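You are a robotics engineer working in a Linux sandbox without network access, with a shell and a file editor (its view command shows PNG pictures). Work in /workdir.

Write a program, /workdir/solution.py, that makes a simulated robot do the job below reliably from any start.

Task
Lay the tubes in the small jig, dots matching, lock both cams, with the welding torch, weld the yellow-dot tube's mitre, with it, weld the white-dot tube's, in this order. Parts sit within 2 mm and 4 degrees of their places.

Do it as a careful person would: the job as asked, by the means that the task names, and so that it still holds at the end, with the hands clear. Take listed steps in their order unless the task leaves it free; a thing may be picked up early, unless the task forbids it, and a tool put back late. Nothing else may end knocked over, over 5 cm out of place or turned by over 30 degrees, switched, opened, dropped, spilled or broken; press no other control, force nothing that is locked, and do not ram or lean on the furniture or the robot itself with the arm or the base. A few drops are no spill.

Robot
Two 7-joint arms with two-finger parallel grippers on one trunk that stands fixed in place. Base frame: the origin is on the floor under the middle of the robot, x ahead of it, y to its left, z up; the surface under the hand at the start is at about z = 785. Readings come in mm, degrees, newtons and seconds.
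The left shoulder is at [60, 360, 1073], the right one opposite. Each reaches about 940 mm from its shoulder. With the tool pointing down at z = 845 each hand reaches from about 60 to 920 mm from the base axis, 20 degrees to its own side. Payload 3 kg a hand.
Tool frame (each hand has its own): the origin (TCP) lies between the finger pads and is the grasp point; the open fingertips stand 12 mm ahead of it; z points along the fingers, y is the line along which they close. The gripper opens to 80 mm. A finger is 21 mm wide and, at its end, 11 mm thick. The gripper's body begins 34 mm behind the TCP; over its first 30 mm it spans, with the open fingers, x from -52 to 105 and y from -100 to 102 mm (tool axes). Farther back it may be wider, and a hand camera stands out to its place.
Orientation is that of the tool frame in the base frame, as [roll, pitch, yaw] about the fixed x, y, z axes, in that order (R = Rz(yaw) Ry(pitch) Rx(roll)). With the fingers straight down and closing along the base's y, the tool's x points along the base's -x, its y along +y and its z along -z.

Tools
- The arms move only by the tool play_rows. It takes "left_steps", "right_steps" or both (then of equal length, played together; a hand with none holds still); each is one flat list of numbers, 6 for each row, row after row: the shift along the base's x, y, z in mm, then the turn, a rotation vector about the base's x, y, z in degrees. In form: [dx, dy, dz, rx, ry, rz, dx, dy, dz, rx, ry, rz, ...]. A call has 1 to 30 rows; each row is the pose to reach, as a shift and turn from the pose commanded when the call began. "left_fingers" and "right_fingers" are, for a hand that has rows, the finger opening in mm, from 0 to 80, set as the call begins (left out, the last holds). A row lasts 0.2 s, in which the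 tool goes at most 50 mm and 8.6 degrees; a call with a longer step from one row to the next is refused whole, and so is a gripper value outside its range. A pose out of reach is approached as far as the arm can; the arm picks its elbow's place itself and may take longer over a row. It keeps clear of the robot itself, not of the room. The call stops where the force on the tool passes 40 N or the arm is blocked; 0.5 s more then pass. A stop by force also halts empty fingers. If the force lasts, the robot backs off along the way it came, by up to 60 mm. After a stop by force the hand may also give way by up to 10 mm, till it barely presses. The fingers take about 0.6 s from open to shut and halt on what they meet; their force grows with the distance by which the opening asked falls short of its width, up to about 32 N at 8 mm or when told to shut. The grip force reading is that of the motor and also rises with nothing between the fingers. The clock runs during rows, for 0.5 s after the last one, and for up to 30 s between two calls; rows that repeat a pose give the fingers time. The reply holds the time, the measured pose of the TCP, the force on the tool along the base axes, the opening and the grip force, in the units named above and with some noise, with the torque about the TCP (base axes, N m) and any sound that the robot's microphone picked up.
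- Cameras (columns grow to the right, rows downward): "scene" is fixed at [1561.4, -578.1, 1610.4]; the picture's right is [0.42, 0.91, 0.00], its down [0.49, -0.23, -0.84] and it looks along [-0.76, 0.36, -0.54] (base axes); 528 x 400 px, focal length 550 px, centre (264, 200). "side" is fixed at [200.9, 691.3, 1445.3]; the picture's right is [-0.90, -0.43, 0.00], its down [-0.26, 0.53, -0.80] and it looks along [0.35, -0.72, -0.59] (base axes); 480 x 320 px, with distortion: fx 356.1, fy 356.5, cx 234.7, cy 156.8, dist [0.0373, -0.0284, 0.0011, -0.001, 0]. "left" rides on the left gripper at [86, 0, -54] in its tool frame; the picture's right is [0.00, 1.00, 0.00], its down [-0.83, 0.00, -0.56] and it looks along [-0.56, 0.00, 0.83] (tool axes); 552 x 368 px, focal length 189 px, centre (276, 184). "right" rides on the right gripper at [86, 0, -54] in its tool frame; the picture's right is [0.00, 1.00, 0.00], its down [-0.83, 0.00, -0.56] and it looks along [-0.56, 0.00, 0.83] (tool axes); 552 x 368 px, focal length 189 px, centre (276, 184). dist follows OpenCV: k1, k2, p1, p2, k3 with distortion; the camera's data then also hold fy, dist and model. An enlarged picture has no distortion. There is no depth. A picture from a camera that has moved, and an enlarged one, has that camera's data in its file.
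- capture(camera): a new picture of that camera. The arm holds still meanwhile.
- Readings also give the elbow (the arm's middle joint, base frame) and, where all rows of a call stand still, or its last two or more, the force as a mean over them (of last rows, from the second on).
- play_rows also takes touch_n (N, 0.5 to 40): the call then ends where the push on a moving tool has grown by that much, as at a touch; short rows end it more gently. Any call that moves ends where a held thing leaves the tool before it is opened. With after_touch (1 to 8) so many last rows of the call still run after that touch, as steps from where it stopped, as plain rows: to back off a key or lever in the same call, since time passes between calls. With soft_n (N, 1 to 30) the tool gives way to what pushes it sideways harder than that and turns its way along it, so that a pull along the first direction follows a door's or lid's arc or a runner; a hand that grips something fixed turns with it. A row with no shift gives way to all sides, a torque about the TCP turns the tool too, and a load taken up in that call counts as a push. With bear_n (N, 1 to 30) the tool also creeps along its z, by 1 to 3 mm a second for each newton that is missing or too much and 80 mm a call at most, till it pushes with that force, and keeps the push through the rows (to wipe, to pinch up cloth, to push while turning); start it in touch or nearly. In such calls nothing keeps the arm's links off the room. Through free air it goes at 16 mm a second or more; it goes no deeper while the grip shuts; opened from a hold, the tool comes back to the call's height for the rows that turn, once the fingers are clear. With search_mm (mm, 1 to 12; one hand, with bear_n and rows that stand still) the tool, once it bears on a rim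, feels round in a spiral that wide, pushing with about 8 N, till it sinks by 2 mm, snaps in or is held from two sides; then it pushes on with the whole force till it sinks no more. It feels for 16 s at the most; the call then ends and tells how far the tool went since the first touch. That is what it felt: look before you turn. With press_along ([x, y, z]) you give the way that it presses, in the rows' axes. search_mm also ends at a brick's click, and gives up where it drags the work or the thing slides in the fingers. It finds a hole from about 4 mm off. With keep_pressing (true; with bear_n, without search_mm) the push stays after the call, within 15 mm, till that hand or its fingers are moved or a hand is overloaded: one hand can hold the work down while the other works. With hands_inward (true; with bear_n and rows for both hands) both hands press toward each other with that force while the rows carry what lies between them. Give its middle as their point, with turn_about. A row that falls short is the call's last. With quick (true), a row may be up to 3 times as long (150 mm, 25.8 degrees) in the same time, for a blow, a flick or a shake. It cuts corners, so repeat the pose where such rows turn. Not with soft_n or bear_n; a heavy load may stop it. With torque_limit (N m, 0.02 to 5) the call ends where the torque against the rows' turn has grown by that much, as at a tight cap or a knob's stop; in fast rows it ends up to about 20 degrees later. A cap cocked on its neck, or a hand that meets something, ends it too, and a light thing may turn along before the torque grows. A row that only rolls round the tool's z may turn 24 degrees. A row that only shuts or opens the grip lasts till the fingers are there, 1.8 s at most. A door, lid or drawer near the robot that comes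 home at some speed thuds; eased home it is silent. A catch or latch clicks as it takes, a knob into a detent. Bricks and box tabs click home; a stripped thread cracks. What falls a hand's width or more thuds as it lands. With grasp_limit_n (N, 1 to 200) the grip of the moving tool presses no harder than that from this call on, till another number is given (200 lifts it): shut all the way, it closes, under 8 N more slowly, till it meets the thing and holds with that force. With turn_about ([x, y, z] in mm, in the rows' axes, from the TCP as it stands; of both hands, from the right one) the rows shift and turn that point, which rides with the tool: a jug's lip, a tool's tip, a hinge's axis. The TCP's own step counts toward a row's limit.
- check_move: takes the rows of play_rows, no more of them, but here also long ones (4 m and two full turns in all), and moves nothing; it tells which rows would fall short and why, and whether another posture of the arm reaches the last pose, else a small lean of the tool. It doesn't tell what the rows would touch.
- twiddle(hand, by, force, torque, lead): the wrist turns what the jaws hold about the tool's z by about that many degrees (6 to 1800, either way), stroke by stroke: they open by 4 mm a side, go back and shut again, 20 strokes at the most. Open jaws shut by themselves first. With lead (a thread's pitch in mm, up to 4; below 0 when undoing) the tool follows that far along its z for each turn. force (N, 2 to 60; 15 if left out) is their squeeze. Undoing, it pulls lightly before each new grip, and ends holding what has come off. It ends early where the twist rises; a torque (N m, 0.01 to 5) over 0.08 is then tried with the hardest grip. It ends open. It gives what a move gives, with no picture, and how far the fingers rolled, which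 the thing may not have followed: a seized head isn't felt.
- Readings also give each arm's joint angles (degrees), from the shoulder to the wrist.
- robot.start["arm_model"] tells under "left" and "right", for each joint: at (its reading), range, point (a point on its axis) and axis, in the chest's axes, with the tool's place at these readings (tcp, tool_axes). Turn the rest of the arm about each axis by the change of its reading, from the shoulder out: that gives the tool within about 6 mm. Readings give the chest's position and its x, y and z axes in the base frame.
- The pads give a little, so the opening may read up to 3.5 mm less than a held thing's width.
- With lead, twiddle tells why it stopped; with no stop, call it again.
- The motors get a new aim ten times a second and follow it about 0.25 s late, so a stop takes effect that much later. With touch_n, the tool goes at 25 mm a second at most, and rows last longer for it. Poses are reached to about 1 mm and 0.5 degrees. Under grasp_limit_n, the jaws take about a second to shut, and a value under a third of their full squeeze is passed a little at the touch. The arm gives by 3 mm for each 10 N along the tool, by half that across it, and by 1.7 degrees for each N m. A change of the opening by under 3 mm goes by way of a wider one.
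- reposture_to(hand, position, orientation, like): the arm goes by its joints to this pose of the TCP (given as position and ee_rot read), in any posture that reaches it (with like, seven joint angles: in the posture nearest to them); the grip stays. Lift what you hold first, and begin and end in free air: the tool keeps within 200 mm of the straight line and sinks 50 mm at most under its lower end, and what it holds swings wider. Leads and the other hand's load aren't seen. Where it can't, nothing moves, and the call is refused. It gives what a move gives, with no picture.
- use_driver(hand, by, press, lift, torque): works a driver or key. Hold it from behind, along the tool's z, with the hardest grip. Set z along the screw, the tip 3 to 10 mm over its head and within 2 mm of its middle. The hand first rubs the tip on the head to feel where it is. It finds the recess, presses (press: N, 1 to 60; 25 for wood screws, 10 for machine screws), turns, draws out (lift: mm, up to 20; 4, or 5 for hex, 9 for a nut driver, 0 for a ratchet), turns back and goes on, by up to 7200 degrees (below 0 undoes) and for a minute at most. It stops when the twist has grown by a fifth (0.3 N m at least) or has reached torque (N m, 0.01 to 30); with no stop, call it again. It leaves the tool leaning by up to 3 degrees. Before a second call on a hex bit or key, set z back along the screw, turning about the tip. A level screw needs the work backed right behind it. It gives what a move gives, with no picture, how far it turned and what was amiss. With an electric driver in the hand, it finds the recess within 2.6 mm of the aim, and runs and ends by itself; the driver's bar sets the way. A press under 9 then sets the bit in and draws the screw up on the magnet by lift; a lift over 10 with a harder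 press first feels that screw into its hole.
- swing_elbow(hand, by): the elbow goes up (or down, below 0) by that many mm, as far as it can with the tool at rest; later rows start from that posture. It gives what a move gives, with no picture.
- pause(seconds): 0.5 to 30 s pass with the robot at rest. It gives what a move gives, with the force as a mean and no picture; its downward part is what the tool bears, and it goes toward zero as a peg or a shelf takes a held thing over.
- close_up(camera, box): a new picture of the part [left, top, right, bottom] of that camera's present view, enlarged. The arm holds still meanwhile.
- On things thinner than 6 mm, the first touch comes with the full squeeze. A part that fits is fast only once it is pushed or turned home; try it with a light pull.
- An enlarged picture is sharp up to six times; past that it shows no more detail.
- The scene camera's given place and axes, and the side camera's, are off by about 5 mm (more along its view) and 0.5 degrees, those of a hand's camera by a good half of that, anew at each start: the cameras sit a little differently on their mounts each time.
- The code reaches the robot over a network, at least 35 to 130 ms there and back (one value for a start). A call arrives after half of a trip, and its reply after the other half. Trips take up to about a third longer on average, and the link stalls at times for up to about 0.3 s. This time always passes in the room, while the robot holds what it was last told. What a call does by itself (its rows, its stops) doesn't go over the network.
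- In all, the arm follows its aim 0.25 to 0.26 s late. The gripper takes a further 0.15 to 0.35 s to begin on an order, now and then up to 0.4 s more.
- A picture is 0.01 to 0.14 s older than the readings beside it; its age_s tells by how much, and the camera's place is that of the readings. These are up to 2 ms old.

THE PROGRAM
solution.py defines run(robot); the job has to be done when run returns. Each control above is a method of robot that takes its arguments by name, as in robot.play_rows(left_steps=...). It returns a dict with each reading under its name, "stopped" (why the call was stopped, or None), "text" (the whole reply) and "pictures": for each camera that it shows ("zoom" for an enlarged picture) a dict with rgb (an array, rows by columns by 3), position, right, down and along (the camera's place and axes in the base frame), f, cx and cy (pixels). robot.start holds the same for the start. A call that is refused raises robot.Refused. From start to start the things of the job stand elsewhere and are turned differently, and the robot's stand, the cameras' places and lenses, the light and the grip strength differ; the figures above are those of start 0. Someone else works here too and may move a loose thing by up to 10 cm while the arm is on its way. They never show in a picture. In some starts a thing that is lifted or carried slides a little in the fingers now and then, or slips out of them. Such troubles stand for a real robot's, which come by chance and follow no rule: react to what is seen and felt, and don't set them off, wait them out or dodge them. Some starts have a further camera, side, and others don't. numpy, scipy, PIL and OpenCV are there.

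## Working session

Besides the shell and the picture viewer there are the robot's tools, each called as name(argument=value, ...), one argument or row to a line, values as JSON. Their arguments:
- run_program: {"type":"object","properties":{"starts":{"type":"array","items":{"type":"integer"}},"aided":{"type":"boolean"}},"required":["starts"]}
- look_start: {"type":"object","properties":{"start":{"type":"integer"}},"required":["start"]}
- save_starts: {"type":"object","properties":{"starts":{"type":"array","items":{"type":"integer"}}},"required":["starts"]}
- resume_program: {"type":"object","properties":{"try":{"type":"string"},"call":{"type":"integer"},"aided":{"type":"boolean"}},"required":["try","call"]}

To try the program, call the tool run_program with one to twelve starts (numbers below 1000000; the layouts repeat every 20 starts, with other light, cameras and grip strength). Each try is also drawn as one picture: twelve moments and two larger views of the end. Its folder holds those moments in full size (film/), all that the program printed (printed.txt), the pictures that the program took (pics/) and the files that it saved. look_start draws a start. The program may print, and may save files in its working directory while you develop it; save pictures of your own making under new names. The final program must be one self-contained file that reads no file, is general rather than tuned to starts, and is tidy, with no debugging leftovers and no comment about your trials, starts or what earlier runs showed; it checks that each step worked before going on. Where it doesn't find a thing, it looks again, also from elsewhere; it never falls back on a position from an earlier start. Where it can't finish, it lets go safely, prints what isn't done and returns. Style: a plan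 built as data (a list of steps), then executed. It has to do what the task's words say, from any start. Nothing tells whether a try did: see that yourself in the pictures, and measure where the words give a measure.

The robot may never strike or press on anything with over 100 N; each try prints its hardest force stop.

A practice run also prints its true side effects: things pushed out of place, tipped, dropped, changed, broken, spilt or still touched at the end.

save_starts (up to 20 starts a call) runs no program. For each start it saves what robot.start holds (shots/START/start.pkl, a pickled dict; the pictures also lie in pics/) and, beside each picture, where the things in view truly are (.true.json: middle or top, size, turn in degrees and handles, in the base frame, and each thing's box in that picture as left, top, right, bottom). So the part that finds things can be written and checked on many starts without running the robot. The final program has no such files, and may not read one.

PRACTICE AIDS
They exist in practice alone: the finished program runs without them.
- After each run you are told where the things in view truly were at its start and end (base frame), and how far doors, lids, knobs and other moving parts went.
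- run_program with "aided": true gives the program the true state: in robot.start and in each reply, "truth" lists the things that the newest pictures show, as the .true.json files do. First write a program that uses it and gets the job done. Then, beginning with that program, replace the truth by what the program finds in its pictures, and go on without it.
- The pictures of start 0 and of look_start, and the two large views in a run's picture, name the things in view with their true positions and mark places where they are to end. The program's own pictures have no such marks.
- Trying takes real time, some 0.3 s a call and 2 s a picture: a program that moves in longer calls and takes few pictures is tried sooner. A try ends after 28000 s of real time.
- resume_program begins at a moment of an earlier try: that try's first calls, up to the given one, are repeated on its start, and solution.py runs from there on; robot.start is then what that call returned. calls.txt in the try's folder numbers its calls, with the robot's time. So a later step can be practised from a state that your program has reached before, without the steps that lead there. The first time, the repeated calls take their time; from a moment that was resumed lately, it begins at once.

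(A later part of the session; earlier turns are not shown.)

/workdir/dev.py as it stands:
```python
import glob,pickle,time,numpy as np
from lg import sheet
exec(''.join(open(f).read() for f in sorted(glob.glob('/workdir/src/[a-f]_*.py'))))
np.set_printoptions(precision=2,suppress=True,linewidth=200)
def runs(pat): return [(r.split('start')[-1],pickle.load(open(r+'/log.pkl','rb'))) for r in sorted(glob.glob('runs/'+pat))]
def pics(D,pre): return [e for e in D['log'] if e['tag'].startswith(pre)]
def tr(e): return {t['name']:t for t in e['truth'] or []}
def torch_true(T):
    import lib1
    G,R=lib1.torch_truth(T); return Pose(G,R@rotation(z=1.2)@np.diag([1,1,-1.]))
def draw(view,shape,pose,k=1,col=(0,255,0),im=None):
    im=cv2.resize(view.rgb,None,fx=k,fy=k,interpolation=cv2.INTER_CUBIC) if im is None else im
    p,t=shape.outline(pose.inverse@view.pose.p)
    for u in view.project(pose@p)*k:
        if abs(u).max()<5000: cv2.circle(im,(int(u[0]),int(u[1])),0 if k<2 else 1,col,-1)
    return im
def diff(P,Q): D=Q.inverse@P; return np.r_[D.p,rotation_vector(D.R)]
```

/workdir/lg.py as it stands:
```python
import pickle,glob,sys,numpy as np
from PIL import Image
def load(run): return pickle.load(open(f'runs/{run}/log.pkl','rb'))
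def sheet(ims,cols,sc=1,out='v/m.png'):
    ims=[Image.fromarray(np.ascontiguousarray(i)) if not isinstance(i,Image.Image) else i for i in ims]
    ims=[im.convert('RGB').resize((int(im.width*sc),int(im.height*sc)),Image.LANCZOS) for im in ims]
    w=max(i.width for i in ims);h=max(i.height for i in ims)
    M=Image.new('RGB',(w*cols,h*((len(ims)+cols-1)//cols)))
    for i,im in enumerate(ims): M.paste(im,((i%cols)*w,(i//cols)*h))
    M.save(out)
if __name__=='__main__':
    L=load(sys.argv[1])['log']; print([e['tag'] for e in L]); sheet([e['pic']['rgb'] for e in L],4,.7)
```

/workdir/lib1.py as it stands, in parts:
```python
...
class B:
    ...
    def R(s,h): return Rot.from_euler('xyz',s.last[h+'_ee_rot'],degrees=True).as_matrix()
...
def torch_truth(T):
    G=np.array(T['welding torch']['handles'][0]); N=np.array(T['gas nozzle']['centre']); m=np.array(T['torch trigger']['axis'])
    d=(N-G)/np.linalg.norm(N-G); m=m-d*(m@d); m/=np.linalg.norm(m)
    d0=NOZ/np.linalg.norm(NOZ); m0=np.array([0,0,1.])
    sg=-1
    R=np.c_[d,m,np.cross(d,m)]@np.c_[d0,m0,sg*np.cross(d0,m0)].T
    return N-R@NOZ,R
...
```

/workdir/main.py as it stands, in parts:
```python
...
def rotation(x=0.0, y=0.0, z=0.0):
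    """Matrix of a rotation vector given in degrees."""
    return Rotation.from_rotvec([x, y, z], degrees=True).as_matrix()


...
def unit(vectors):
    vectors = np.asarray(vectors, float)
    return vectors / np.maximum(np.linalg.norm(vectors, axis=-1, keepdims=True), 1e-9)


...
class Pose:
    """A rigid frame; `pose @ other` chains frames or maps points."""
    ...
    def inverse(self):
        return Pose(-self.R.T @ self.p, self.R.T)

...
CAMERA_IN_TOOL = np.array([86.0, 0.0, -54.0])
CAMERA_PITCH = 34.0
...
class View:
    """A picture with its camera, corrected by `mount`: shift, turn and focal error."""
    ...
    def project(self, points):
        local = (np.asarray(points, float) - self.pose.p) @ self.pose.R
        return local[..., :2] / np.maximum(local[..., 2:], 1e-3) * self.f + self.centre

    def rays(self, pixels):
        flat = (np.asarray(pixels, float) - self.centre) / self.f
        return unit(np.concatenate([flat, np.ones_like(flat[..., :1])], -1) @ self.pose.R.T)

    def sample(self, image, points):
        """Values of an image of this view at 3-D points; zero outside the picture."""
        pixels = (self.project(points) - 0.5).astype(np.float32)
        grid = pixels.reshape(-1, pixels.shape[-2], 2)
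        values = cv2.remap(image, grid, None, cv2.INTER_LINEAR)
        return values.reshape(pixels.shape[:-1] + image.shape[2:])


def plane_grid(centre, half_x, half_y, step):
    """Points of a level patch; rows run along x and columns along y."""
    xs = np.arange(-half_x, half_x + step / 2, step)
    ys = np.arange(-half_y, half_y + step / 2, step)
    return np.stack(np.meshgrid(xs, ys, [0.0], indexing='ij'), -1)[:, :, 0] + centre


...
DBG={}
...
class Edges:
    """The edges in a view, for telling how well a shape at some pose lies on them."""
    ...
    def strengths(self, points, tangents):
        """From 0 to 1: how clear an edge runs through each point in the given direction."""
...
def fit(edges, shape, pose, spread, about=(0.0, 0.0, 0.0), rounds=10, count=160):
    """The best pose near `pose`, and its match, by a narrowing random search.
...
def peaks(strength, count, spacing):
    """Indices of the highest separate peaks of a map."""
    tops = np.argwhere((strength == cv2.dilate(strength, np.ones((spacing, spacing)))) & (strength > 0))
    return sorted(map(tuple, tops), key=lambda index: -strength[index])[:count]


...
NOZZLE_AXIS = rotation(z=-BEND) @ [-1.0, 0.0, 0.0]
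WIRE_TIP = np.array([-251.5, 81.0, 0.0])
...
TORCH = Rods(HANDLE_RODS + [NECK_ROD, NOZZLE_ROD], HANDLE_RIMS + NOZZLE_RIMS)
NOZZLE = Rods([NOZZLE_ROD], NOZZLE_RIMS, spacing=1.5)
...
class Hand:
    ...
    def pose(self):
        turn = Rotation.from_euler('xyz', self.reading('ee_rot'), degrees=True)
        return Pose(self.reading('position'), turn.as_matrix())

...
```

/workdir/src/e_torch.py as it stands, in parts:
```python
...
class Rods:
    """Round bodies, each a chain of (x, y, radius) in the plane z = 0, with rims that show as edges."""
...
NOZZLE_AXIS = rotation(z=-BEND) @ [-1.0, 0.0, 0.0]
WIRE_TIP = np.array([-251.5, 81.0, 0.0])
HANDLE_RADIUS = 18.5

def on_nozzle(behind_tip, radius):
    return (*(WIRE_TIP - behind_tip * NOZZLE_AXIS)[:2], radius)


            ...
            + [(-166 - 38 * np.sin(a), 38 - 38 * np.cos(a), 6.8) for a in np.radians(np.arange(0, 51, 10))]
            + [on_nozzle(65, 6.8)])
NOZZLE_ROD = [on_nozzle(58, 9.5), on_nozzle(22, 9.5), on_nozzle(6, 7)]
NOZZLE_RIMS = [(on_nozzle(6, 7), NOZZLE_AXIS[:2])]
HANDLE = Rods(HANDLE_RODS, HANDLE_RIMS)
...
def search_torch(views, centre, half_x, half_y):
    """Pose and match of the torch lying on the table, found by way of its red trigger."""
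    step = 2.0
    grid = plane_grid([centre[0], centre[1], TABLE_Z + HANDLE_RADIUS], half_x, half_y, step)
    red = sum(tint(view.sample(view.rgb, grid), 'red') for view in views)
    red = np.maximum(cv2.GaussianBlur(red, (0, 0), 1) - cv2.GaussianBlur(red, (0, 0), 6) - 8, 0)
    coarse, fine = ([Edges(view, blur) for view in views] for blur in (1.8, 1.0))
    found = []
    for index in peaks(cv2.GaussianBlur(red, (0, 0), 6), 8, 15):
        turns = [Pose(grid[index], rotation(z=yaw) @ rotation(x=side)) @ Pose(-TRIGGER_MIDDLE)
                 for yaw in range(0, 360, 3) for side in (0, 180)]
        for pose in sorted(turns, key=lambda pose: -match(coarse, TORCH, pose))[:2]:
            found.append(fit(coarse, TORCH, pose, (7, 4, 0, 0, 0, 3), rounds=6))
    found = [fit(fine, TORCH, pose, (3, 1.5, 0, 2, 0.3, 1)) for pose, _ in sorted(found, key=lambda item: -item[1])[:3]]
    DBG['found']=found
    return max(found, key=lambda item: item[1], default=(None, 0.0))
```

resume_program(
  try="022_start5",
  call=204,
  aided=true,
)

```text
start 5: the program ran to its end; ended at 422 s after 27 calls; force stops 0; side effects: torch trigger is still touched; picture: runs/023_start5/film.png
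truly, at the start (base frame, mm): mitred bar middle [549.0, 204.0, 797.0], turned 66.0 degrees; yellow-dot tube middle [653.0, 379.0, 797.0], turned 34.0 degrees; white-dot tube middle [515.0, 375.0, 797.0], turned -80.0 degrees; welding torch middle [592.0, -313.0, 801.0], turned -2.0 degrees; angle bracket middle [787.0, -50.0, 804.0], turned -90.0 degrees; fillet base plate middle [770.0, -50.0, 787.0], turned -90.0 degrees; torch trigger middle [603.0, -294.0, 802.0], turned to -0.0 degrees (shut 0.0, open 8.0); white cam lever middle [670.0, 60.0, 811.0], turned to 90.0 degrees (shut 0.0, open 90.0); yellow cam lever middle [560.0, 60.0, 811.0], turned to 90.0 degrees (shut 0.0, open 90.0); near frame rail middle [946.0, -8.0, 869.0], turned -90.0 degrees; channel offcut middle [810.0, 79.0, 810.0], turned -90.0 degrees; near clamp arm middle [969.0, -281.0, 900.0], turned to 1.3 degrees (shut 0.0, open 85.0); near clamp handle middle [1001.0, -281.0, 950.0], turned to -0.0 degrees (shut 0.0, open 60.0); torch cable middle [922.0, -379.0, 852.0]; channel offcut middle [810.0, 156.0, 810.0], turned -92.0 degrees; gas nozzle middle [473.0, -431.0, 800.0], turned -2.0 degrees
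truly, at the end (base frame, mm): mitred bar middle [615.0, -83.0, 807.0], turned -90.0 degrees; yellow-dot tube middle [645.0, 257.0, 797.0], turned -27.0 degrees; white-dot tube middle [513.0, 374.0, 797.0], turned -82.0 degrees; welding torch middle [612.0, -74.0, 1000.0], turned 6.0 degrees; torch trigger middle [617.0, -72.0, 1022.0], turned to 1.5 degrees (shut 0.0, open 8.0); gas nozzle middle [527.0, -90.0, 856.0], turned 6.0 degrees; yellow cam lever middle [548.0, 72.0, 811.0], turned to 0.1 degrees (shut 0.0, open 90.0); white cam lever middle [683.0, 72.0, 811.0], turned to -0.0 degrees (shut 0.0, open 90.0); angle bracket middle [787.0, -50.0, 804.0], turned -90.0 degrees; fillet base plate middle [770.0, -50.0, 787.0], turned -90.0 degrees; channel offcut middle [810.0, 79.0, 810.0], turned -90.0 degrees; near frame rail middle [946.0, -8.0, 869.0], turned -90.0 degrees; channel offcut middle [810.0, 156.0, 810.0], turned -92.0 degrees; torch cable middle [895.0, -367.0, 970.0]; near clamp arm middle [969.0, -281.0, 900.0], turned to 1.3 degrees (shut 0.0, open 85.0); near clamp handle middle [1001.0, -281.0, 950.0], turned to -0.0 degrees (shut 0.0, open 60.0)
truly, parts that move: torch trigger turns from 0 (shut) to 8 (open) degrees: -0 at the start, -0 to 2.3 on the way, 1.5 at the end; white cam lever turns from 0 (shut) to 90 (open) degrees: 90 at the start, -0 to 90 on the way, -0 at the end; yellow cam lever turns from 0 (shut) to 90 (open) degrees: 90 at the start, 0.1 to 90 on the way, 0.1 at the end; near clamp arm turns from 0 (shut) to 85 (open) degrees: 1.3 at the start, 1.3 to 1.3 on the way, 1.3 at the end; near clamp handle turns from 0 (shut) to 60 (open) degrees: -0 at the start, -0 to -0 on the way, -0 at the end; first ram pusher slides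 from 0 (shut) to 25 (open) mm: 21.7 at the start, 21.7 to 21.7 on the way, 21.7 at the end
.5 1076. ] [-32.5  26.4  48.8 112.1  73.9  66.1 -89.4]
pause 385.0 [ 1.61  0.96 -0.12] tcp [ 628.9  -66.6 1076. ] [-32.5  26.4  48.8 112.1  73.9  66.1 -89.4]
fwd 386.4 [4.93 0.33 0.28] tcp [ 631.7  -64.7 1076.4] [-32.   26.9  48.7 111.5  73.6  65.8 -89.1]
fwd 387.8 [9.03 0.48 0.08] tcp [ 634.5  -61.7 1076.2] [-31.5  27.5  48.6 110.8  73.4  65.4 -88.9]
fwd 389.2 [13.16  0.33  0.31] tcp [ 637.1  -59.  1076.6] [-30.9  28.   48.5 110.1  73.2  65.  -88.6]
fwd 390.6 [17.24  0.63  0.28] tcp [ 640.2  -55.8 1076.4] [-30.3  28.7  48.3 109.3  72.9  64.6 -88.2]
fwd 392.0 [20.77  0.21  0.18] tcp [ 643.   -53.6 1076.3] [-29.8  29.2  48.2 108.7  72.7  64.3 -88. ]
fwd 393.4 [25.31 -0.13  0.52] tcp [ 646.   -50.6 1076.8] [-29.3  29.7  48.1 107.9  72.4  63.9 -87.7]
fwd 394.8 [29.04  0.29  0.18] tcp [ 648.8  -47.7 1076.3] [-28.7  30.4  47.9 107.2  72.2  63.6 -87.4]
fwd 396.2 [32.73  0.23  0.08] tcp [ 651.5  -45.3 1076.2] [-28.2  30.9  47.8 106.5  72.   63.3 -87.2]
pause 397.3 [32.73  0.23  0.08] tcp [ 651.5  -45.3 1076.2] [-28.2  30.9  47.8 106.5  72.   63.3 -87.2]
pause 398.9 [32.73  0.23  0.08] tcp [ 651.5  -45.3 1076.2] [-28.2  30.9  47.8 106.5  72.   63.3 -87.2]
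back 400.5 [-7.45  0.2   0.49] tcp [ 623.   -73.4 1076.6] [-33.5  25.   48.8 113.6  74.4  67.1 -89.9]
lead 402.6 [ 0.77 -0.17  0.42] tcp [ 628.6  -67.8 1076.7] [-32.5  26.1  48.6 112.3  74.   66.3 -89.5]
pause 404.2 [ 0.7  -0.24  0.42] tcp [ 628.6  -67.9 1076.7] [-32.5  26.1  48.6 112.3  74.   66.3 -89.5]
fwd 408.0 [16.74  0.27  0.08] tcp [ 640.1  -56.4 1076.2] [-30.2  28.5  48.2 109.4  73.   64.8 -88.3]
fwd 411.8 [33.17 -0.14  0.01] tcp [ 651.6  -45.2 1076.3] [-28.   30.9  47.6 106.4  72.   63.4 -87.2]
back 413.4 [-6.87 -0.88  0.12] tcp [ 623.7  -73.7 1076.4] [-33.4  24.9  48.6 113.6  74.4  67.2 -90. ]
lead 415.6 [ 1.12 -0.66 -0.08] tcp [ 629.2  -67.9 1076.2] [-32.2  26.1  48.4 112.2  74.   66.4 -89.4]
side 1 416.6 [ 1.12  0.89 -0.08] tcp [ 628.1  -66.8 1076.2] [-32.2  26.   48.5 112.3  74.1  66.3 -89.5]
side 1 417.6 [0.63 1.81 0.02] tcp [ 627.1  -66.5 1076.3] [-32.3  25.9  48.5 112.5  74.3  66.3 -89.6]
side 1 418.6 [ 1.1   2.97 -0.01] tcp [ 627.1  -65.4 1076.1] [-32.2  26.   48.6 112.5  74.3  66.2 -89.6]
side -1 419.6 [ 0.76  1.95 -0.02] tcp [ 627.6  -66.5 1076.1] [-32.2  26.   48.5 112.4  74.2  66.3 -89.5]
side -1 420.6 [1.11 1.6  0.18] tcp [ 628.1  -66.5 1076.3] [-32.2  26.1  48.5 112.3  74.2  66.3 -89.5]
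side -1 421.6 [ 0.69  0.61 -0.22] tcp [ 628.5  -67.5 1075.9] [-32.2  26.1  48.4 112.2  74.1  66.4 -89.4]
```

```bash
cd /workdir && head -6 runs/023_start5/printed.txt | cut -c1-150; cat > t10.py <<'E'
from dev import *
import lib1
D=pickle.load(open('runs/022_start5/log.pkl','rb'))
L=D['log']
for i in (39,40,42,44,45,46):
    e=L[i]; P=Pose(*e['right']); print(i,P.p,Rotation.from_matrix(P.R).as_euler('xyz',degrees=True), P@Pose(*L[44]['held'])@WIRE_TIP)
E
python3 t10.py; tail -1 runs/023_start5/log.txt
```

```text
start 378.7 [ 1.68  1.17 -0.12] tcp [ 628.8  -66.4 1076. ] [-32.5  26.4  48.8 112.2  73.9  66.1 -89.4]
pause 379.8 [ 1.68  1.03 -0.12] tcp [ 628.9  -66.5 1076. ] [-32.5  26.4  48.8 112.2  73.9  66.1 -89.4]
pause 380.9 [ 1.68  1.03 -0.12] tcp [ 628.9  -66.5 1076. ] [-32.5  26.4  48.8 112.1  73.9  66.1 -89.4]
pause 382.4 [ 1.68  1.03 -0.12] tcp [ 628.9  -66.5 1076. ] [-32.5  26.4  48.8 112.1  73.9  66.1 -89.4]
pause 385.0 [ 1.61  0.96 -0.12] tcp [ 628.9  -66.6 1076. ] [-32.5  26.4  48.8 112.1  73.9  66.1 -89.4]
fwd 386.4 [4.93 0.33 0.28] tcp [ 631.7  -64.7 1076.4] [-32.   26.9  48.7 111.5  73.6  65.8 -89.1]
39 [ 627.4  -75.2 1097.1] [ 102.6   50.9 -165.6] [ 532.83 -107.36  846.22]
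40 [ 627.3  -75.3 1097.1] [ 102.6   50.9 -165.6] [ 532.73 -107.46  846.22]
42 [ 627.4  -75.3 1097.1] [ 102.6   50.9 -165.6] [ 532.83 -107.46  846.22]
44 [ 628.8  -66.4 1076. ] [ 101.9   50.8 -165.9] [533.46 -97.19 825.23]
45 [ 640.8  -55.8 1076.2] [ 102.5   51.1 -165.7] [547.   -87.43 824.96]
46 [ 653.   -44.4 1076.3] [ 102.5   51.1 -165.7] [559.2  -76.03 825.06]
real s 134.90
```

```bash
cd /workdir && cat > t10.py <<'E'
from dev import *
import lib1
D=pickle.load(open('runs/022_start5/log.pkl','rb'))
L=D['log']
ims=[]
for i in (41,43):
    e=L[i]; v=View(e['pic'],e['mount']); P=Pose(*e['right'])@Pose(*L[44]['held'])
    im=draw(v,NOZZLE,P,2)
    for p,c in ((P@WIRE_TIP,(255,0,0)),(torch_true(tr(e))@WIRE_TIP,(0,0,255)),((lambda G,R:G+R@lib1.TIP)(*lib1.torch_truth(tr(e))),(255,255,0))):
        cv2.circle(im,tuple(int(x) for x in v.project(p)*2),3,c,-1)
    u=(v.project(P@WIRE_TIP)*2).astype(int)
    ims.append(im[max(0,u[1]-60):u[1]+500,u[0]-250:u[0]+200]); print(v.pose.p,v.f)
    c=np.array(tr(e)['gas nozzle']['centre']); print(P.inverse@c, (P.inverse@c-WIRE_TIP)@NOZZLE_AXIS)
# bead top view
e=L[47]; v=View(e['pic'],e['mount'])
g=plane_grid([547.5,-87.5,821.5],25,25,.09); im=v.sample(v.rgb,g).copy()
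for p in ([535,-100],[560,-75],[533.46,-97.19],[559.2,-76.03]):
    q=(np.array(p)-g[0,0,:2])/.09; cv2.circle(im,(int(q[1]),int(q[0])),3,(255,0,0),-1)
sheet(ims+[im],3,1)
E
python3 t10.py
```

```text
[380.83 -21.   978.27] 711.3036208719443
[-229.64   57.1     0.27] -32.35915601768886
[548.08  65.47 979.46] 718.6087931178156
[-229.7    57.02    0.27] -32.380966759171784
```

View /workdir/v/m.png

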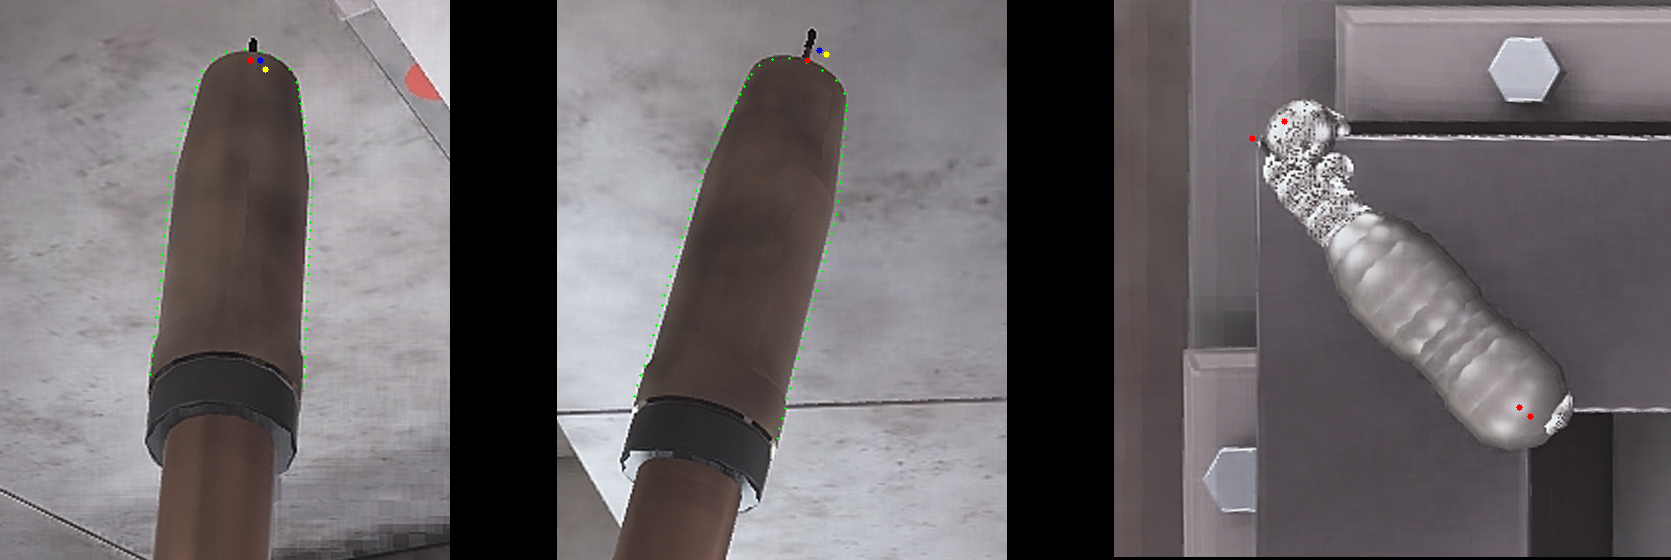

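```bash
cd /workdir && cat > t10.py <<'E'
from dev import *
import lib1
D=pickle.load(open('runs/022_start5/log.pkl','rb'))
L=D['log']
def screw(rgb,c):
    g=rgb.astype(np.float32).mean(2); x,y=c
    p=g[y-22:y+23,x-22:x+23]; m=np.clip((p-np.percentile(p,60))/(np.percentile(p,95)-np.percentile(p,60))*2-.5,0,1)
    yy,xx=np.mgrid[-22:23,-22:23]; return np.array([x+(m*xx).sum()/m.sum(),y+(m*yy).sum()/m.sum(),np.sqrt(m.sum()/np.pi)])
for i in (36,37,38,39,44,45,46):
    e=L[i]; h=Pose(*e['right']).inverse@torch_true(tr(e))
    print(i,screw(e['pic']['rgb'],(260,158)),Rotation.from_matrix(h.R).as_euler('xyz',degrees=True),h.p)
# wire end
pts=[]
for i,px in ((41,None),(43,None)):
    e=L[i]; v=View(e['pic'],e['mount']); P=Pose(*e['right'])@Pose(*L[44]['held'])
    s=np.arange(0,12,.5); q=P@(WIRE_TIP+s[:,None]*NOZZLE_AXIS)
    print(np.round(v.sample(cv2.erode(v.rgb.mean(2).astype(np.float32),np.ones((1,5))),q)).astype(int))
import os
ims=[pickle.load(open(f'runs/016_start20/r{k}_yellow.pkl','rb')) for k in (0,1,2)]
print(type(ims[0]))
from PIL import Image
sheet([L[35]['pic']['rgb']]+[Image.open(f'runs/016_start20/r{k}_yellow.png') for k in (0,1)],3,.9)
E
python3 t10.py
```

```text
36 [261.18 160.61  11.83] [  3.91   1.12 179.45] [ 6.94 -0.54 -0.76]
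37 [261.26 160.34  11.82] [  3.91   1.28 179.55] [ 6.66 -0.16 -1.34]
38 [261.36 160.21  11.79] [  4.03   1.31 179.64] [ 6.97 -0.49 -0.48]
39 [261.47 160.04  11.83] [  3.45   1.55 179.6 ] [ 6.4  -0.1  -0.91]
44 [262.37 158.82  11.74] [  3.34   1.79 179.76] [ 6.61 -0.17 -0.61]
45 [262.71 158.03  11.71] [  3.76   1.87 179.45] [ 7.04  0.1  -1.25]
46 [262.88 157.63  11.71] [  3.77   1.88 179.67] [ 7.54  0.12 -0.61]
[ 71  70  72  69   7   5   3   2   3   0 139 136 138 139 137 138 136 137 139 140 139 138 138 138]
[ 51  31  33  15  18   8   2  10   3   4   1  64 127 127 126 126 127 128 127 127 126 127 127 127]
<class 'dict'>
```

View /workdir/v/m.png

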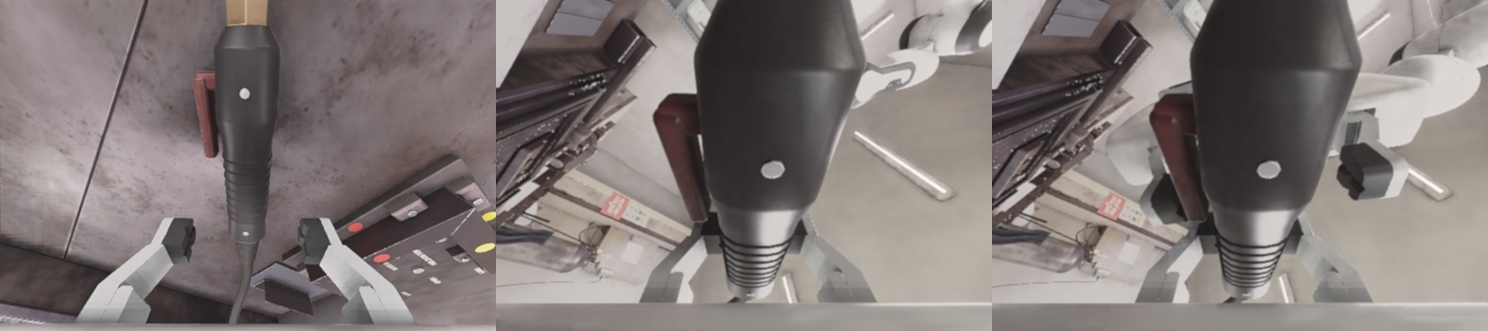

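```bash
cd /workdir && cat > t10.py <<'E'
from dev import *
import lib1
D=pickle.load(open('runs/022_start5/log.pkl','rb'))
L=D['log']
def edge(g,row,c0,c1):
    p=g[row-3:row+4,c0:c1].mean(0); d=np.abs(np.diff(p))**2; k=d.argmax(); w=d[max(0,k-2):k+3]; return c0+max(0,k-2)+(w*np.arange(len(w))).sum()/w.sum()
def shift(a,b,box):
    l,t,r,bt=box
    M=np.eye(2,3,dtype=np.float32); M[0,2]=l; M[1,2]=t
    _,M=cv2.findTransformECC(a[t:bt,l:r].copy(),b,M,cv2.MOTION_TRANSLATION); return M[:,2]-[l,t]
g0=L[36]['pic']['rgb'].astype(np.float32).mean(2)
for i in (36,37,38,39,44,45,46):
    g=L[i]['pic']['rgb'].astype(np.float32).mean(2)
    print(i,np.array([edge(g,40,170,200),edge(g,40,330,360),edge(g,70,170,200),edge(g,70,335,360),edge(g,200,320,345)]),'screw',shift(g0,g,(240,140,282,182)),'ribs',shift(g0,g,(245,265,300,340)))
v=View(L[35]['pic'],L[35]['mount']); P=torch_true(tr(L[35]))
P,q=fit([Edges(v,1.5)],TORCH,P,(2,1,0,1,0.3,0.5)); print(P.p,q)
for px in ([272.5,104.5],[273,260]):
    r=v.rays(np.array(px)); o=P.inverse@v.pose.p; d=P.R.T@r
    for z in (-17.5,-18.5,-19.5): print(o+d*(z-o[2])/d[2])
for i in (36,39,46):
    e=L[i]; v=View(e['pic'],e['mount']); P=torch_true(tr(e))
    g=e['pic']['rgb'].astype(np.float32).mean(2); px=np.array([261.18,160.61])+shift(g0,g,(240,140,282,182))+.5
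    o=P.inverse@v.pose.p; d=P.R.T@v.rays(px); S=o+d*(-18.5-o[2])/d[2]; print(i,S,11.8*(v.pose.inverse@(P@S))[2]/v.f)
E
python3 t10.py
```

```text
36 [185.33 344.94 184.38 345.75 329.51] screw [0. 0.] ribs [-0.04 -0.03]
37 [185.69 348.15 185.32 345.57 327.13] screw [ 0.11 -0.29] ribs [-1.64  0.25]
38 [185.75 346.79 184.45 345.8  326.78] screw [ 0.22 -0.43] ribs [-1.53  0.21]
39 [185.87 349.22 184.49 345.73 326.8 ] screw [ 0.33 -0.59] ribs [-1.32  0.14]
44 [187.26 348.96 187.8  346.05 327.07] screw [ 1.24 -1.82] ribs [-1.15 -0.25]
45 [188.21 351.69 188.58 346.07 326.99] screw [ 1.58 -2.63] ribs [-1.28 -0.38]
46 [188.58 345.78 187.57 346.04 326.97] screw [ 1.71 -2.97] ribs [-1.22 -0.5 ]
[ 621.23 -248.08  804.02] 0.3415317661464484
[-59.02   0.2  -17.5 ]
[-59.23   0.15 -18.5 ]
[-59.45   0.09 -19.5 ]
[ 54.04   1.02 -17.5 ]
[ 52.52   0.95 -18.5 ]
[ 50.99   0.89 -19.5 ]
36 [-59.62  -1.03 -18.5 ] 2.251837001708729
39 [-60.07  -0.85 -18.5 ] 2.2538672643367597
46 [-59.38  -0.87 -18.5 ] 2.2837434252515036
```

```bash
cd /workdir && cp -r src old/src_022 && python3 - <<'E'
import re
s=open('src/e_torch.py').read()
s=s.replace("WIRE_TIP = np.array([-251.5, 81.0, 0.0])\nHANDLE_RADIUS = 18.5","WIRE_TIP = np.array([-254.6, 84.7, 0.0])\nHANDLE_RADIUS = 18.5\nSCREW = np.array([-59.7, 0.0, -HANDLE_RADIUS])\nSCREW_RADIUS = 2.25")
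s=s.replace("[on_nozzle(65, 6.8)]","[on_nozzle(70, 6.8)]")
s=s.replace("NOZZLE_ROD = [on_nozzle(58, 9.5), on_nozzle(22, 9.5), on_nozzle(6, 7)]\nNOZZLE_RIMS = [(on_nozzle(6, 7), NOZZLE_AXIS[:2])]",
"NOZZLE_ROD = [on_nozzle(63, 9.5), on_nozzle(26.8, 9.5), on_nozzle(10.8, 7)]\nNOZZLE_RIMS = [(on_nozzle(10.8, 7), NOZZLE_AXIS[:2])]")
s=s.replace("    DBG['found']=found\n","")
s+='''

def find_screw(view):
    """Where the bright screw head on the held torch's dark handle is, from its place and size; or None."""
    grey = view.rgb.mean(2).astype(np.float32)
    shade, found = np.log(grey + 10), []
    for radius in (6.5, 8, 10, 12.5, 15.5, 19):
        blobs = cv2.GaussianBlur(shade, (0, 0), 0.5 * radius) - cv2.GaussianBlur(shade, (0, 0), radius)
        for row, column in np.add(peaks(blobs[50:290, 230:322], 3, 15), [50, 230]):
            reach = int(1.7 * radius)
            dy, dx = np.mgrid[-reach:reach + 1, -reach:reach + 1]
            patch, spread = grey[row + dy, column + dx], np.hypot(dx, dy) / radius
            ring = patch[(spread > 1.35) & (spread < 1.7)]
            dark, bright = np.median(ring), np.median(patch[spread < 0.7])
            cover = np.clip(2 * (patch - dark) / max(bright - dark, 1) - 0.5, 0, 1) * (spread < 1.5)
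            if bright < 1.2 * np.percentile(ring, 95) + 5:
                continue
            offsets = np.c_[dx.ravel(), dy.ravel()]
            moments = np.cov(offsets.T, aweights=cover.ravel() + 1e-9, ddof=0)
            across, down = 2 * np.sqrt(np.diag(moments))
            if 0.75 < down / across < 1.3 and cover.sum() > 0.93 * np.pi * across * down:
                pixel = np.average(offsets, 0, cover.ravel()) + [column + 0.5, row + 0.5]
                ray = view.rays(pixel)
                depth = SCREW_RADIUS * view.f / across / (ray @ view.pose.R[:, 2])
                found.append((np.log(bright / (dark + 5)) - abs(np.log(across / radius)), view.pose.p + depth * ray))
    return max(found, key=lambda item: item[0], default=(0, None))[1]
'''
open('src/e_torch.py','w').write(s)
E
cat > t10.py <<'E'
from dev import *
D=pickle.load(open('runs/022_start5/log.pkl','rb'))
L=D['log']
for i in (36,37,38,39,44,45,46,49,50,57,62):
    e=L[i]; v=View(e['pic'],e['mount']); t=time.time(); S=find_screw(v); T=Pose(*e['right']).inverse
    print(i,None if S is None else T@S, T@torch_true(tr(e))@SCREW, round(time.time()-t,2))
for k in (0,1,2):
  for c in('yellow','white'):
    P=pickle.load(open(f'runs/016_start20/r{k}_{c}.pkl','rb')); P=P.get('pic',P)
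    if 'rgb' not in P: print(P.keys()); break
    v=View(P); S=find_screw(v); print(Pose(CAMERA_IN_TOOL, rotation(y=-CAMERA_PITCH) @ rotation(z=90))@(v.pose.inverse@S))
near=[View(L[i]['pic'],L[i]['mount']) for i in (41,43)]
P=Pose(*L[41]['right'])@Pose(*L[44]['held'])
E=[Edges(v,1.5) for v in near]
for d in np.arange(60,76,1.):
    sh=Rods([NOZZLE_ROD],[(on_nozzle(d,9.5),1e-3*NOZZLE_AXIS[:2])]); p,t,s,_=sh.rims
    print(d,[round(float(e.strengths((P@p)[None],(t@P.R.T)[None])[0][(unit(P.inverse@e.view.pose.p-p)*s).sum(1)>.1].mean()),2) for e in E])
E
python3 t10.py; sed -n 30,50p runs/015_start5/printed.txt | cut -c1-130
```

```text
36 [ 67.88  -1.18 -20.01] [ 66.98  -2.37 -18.05] 0.08
37 [ 67.8   -0.9  -19.48] [ 66.74  -1.9  -18.46] 0.07
38 [ 67.57  -0.92 -19.34] [ 67.07  -2.17 -17.57] 0.07
39 [ 67.79  -0.64 -19.45] [ 66.57  -1.63 -17.75] 0.07
44 [ 68.12  -0.98 -19.11] [ 66.85  -1.5  -17.2 ] 0.07
45 [ 67.8   -0.74 -18.83] [ 67.3   -1.69 -17.75] 0.07
46 [ 68.31  -0.45 -18.81] [ 67.81  -1.44 -17.1 ] 0.07
49 None [ 55.49   1.88 -45.12] 0.07
50 None [ 54.71   1.57 -44.73] 0.07
57 None [ 55.1    1.83 -44.62] 0.07
62 None [ 57.28   1.2  -43.65] 0.07
[ 67.15   5.56 -27.62]
[ 67.34   5.61 -27.82]
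[ 67.25   5.56 -27.71]
[ 67.37   5.61 -27.88]
[ 67.16   5.6  -27.61]
[ 67.28   5.63 -27.79]
60.0 [0.24, 0.18]
61.0 [0.22, 0.18]
62.0 [0.19, 0.2]
63.0 [0.24, 0.16]
64.0 [0.53, 0.51]
65.0 [0.53, 0.28]
66.0 [0.14, 0.22]
67.0 [0.21, 0.19]
68.0 [0.0, 0.17]
69.0 [0.09, 0.18]
70.0 [0.09, 0.17]
71.0 [0.14, 0.2]
72.0 [0.2, 0.27]
73.0 [0.34, 0.22]
74.0 [0.22, 0.0]
75.0 [0.05, 0.0]
4 3.8 trig 0.6 FL [ 0.4   2.13 -0.41] tip by hand [ 0.  -0.2  0.2] true [-1.06  1.11 -0.01]
5 4.7 trig 1.6 FL [-0.8   2.12 -1.26] tip by hand [-0.52 -0.51  0.07] true [-1.12 -0.   -0.03]
6 5.8 trig 2.6 FL [-1.15  1.73  0.37] tip by hand [-1.29  0.01  0.16] true [-2.12  1.   -0.03]
7 7.1 trig 3.8 FL [-1.51  3.32 -0.51] tip by hand [-1.39  0.01  0.16] true [-2.12  1.   -0.03]
8 7.4 trig 4.2 FL [-2.01  2.35 -0.45] tip by hand [-1.25 -0.22  0.35] true [-2.06  1.11 -0.01]
   ! 194.5 ['heard: click']
9 8.8 trig 5.7 FL [-0.92  3.01 -0.83] tip by hand [-1.39  0.01  0.36] true [-2.06  1.01 -0.01]
10 9.5 trig 6.7 FL [-2.67  3.48 -0.93] tip by hand [-1.35 -0.42  0.25] true [-2.12  1.11 -0.02]
11 11.0 trig 8.0 FL [-1.87  4.72 -1.  ] tip by hand [-1.35 -0.32  0.45] true [-2.06  1.11 -0.01]
12 11.3 trig 8.0 FL [-1.41  4.22 -0.11] tip by hand [-1.59  0.31  0.76] true [-3.24  2.1   0.95]
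13 12.3 trig 8.0 FL [-2.22  6.15  0.13] tip by hand [-2.52  0.5   1.63] true [-4.3   2.1   1.94]
11 11.6 trig 8.0 FL [-0.93  4.73 -2.05] tip by hand [-1.2  -0.75  1.04] true [-3.21  0.92  0.95]
9 10.4 trig 7.3 FL [-0.72  4.15 -2.05] tip by hand [-0.38 -0.84  0.56] true [-3.21  0.92  0.95]
8 8.7 trig 5.4 FL [-0.66  3.38 -0.83] tip by hand [-0.52 -0.21  0.37] true [-3.21  2.03  0.95]
7 7.2 trig 4.0 FL [-0.02  1.49 -0.02] tip by hand [ 0.1 -0.1  0.6] true [-2.21  2.03  0.95]
6 6.3 trig 3.3 FL [ 0.06  1.67 -0.73] tip by hand [-0.42 -0.11  0.67] true [-2.21  2.03  0.95]
5 5.4 trig 2.1 FL [0.42 1.87 0.98] tip by hand [-0.08  0.7   0.61] true [-2.21  3.03  0.95]
0 0.0 trig -0.0 FL [-0.08  0.28 -0.46] tip by hand [0.25 0.23 0.31] true [-2.21  2.03  0.95]
back tip [ 471.16 -465.02  825.01] tip in hand [263.03 -75.75   7.93] t in hand [-0.   -1.    0.02] F [-1.   0.5 -6.9] M tool [-0.
left it tip [ 473.72 -468.01  801.17] tip in hand [262.59 -78.97 149.31] t in hand [-0.02 -1.    0.04] F [-0.1 -0.1 -0.8] M tool [
```

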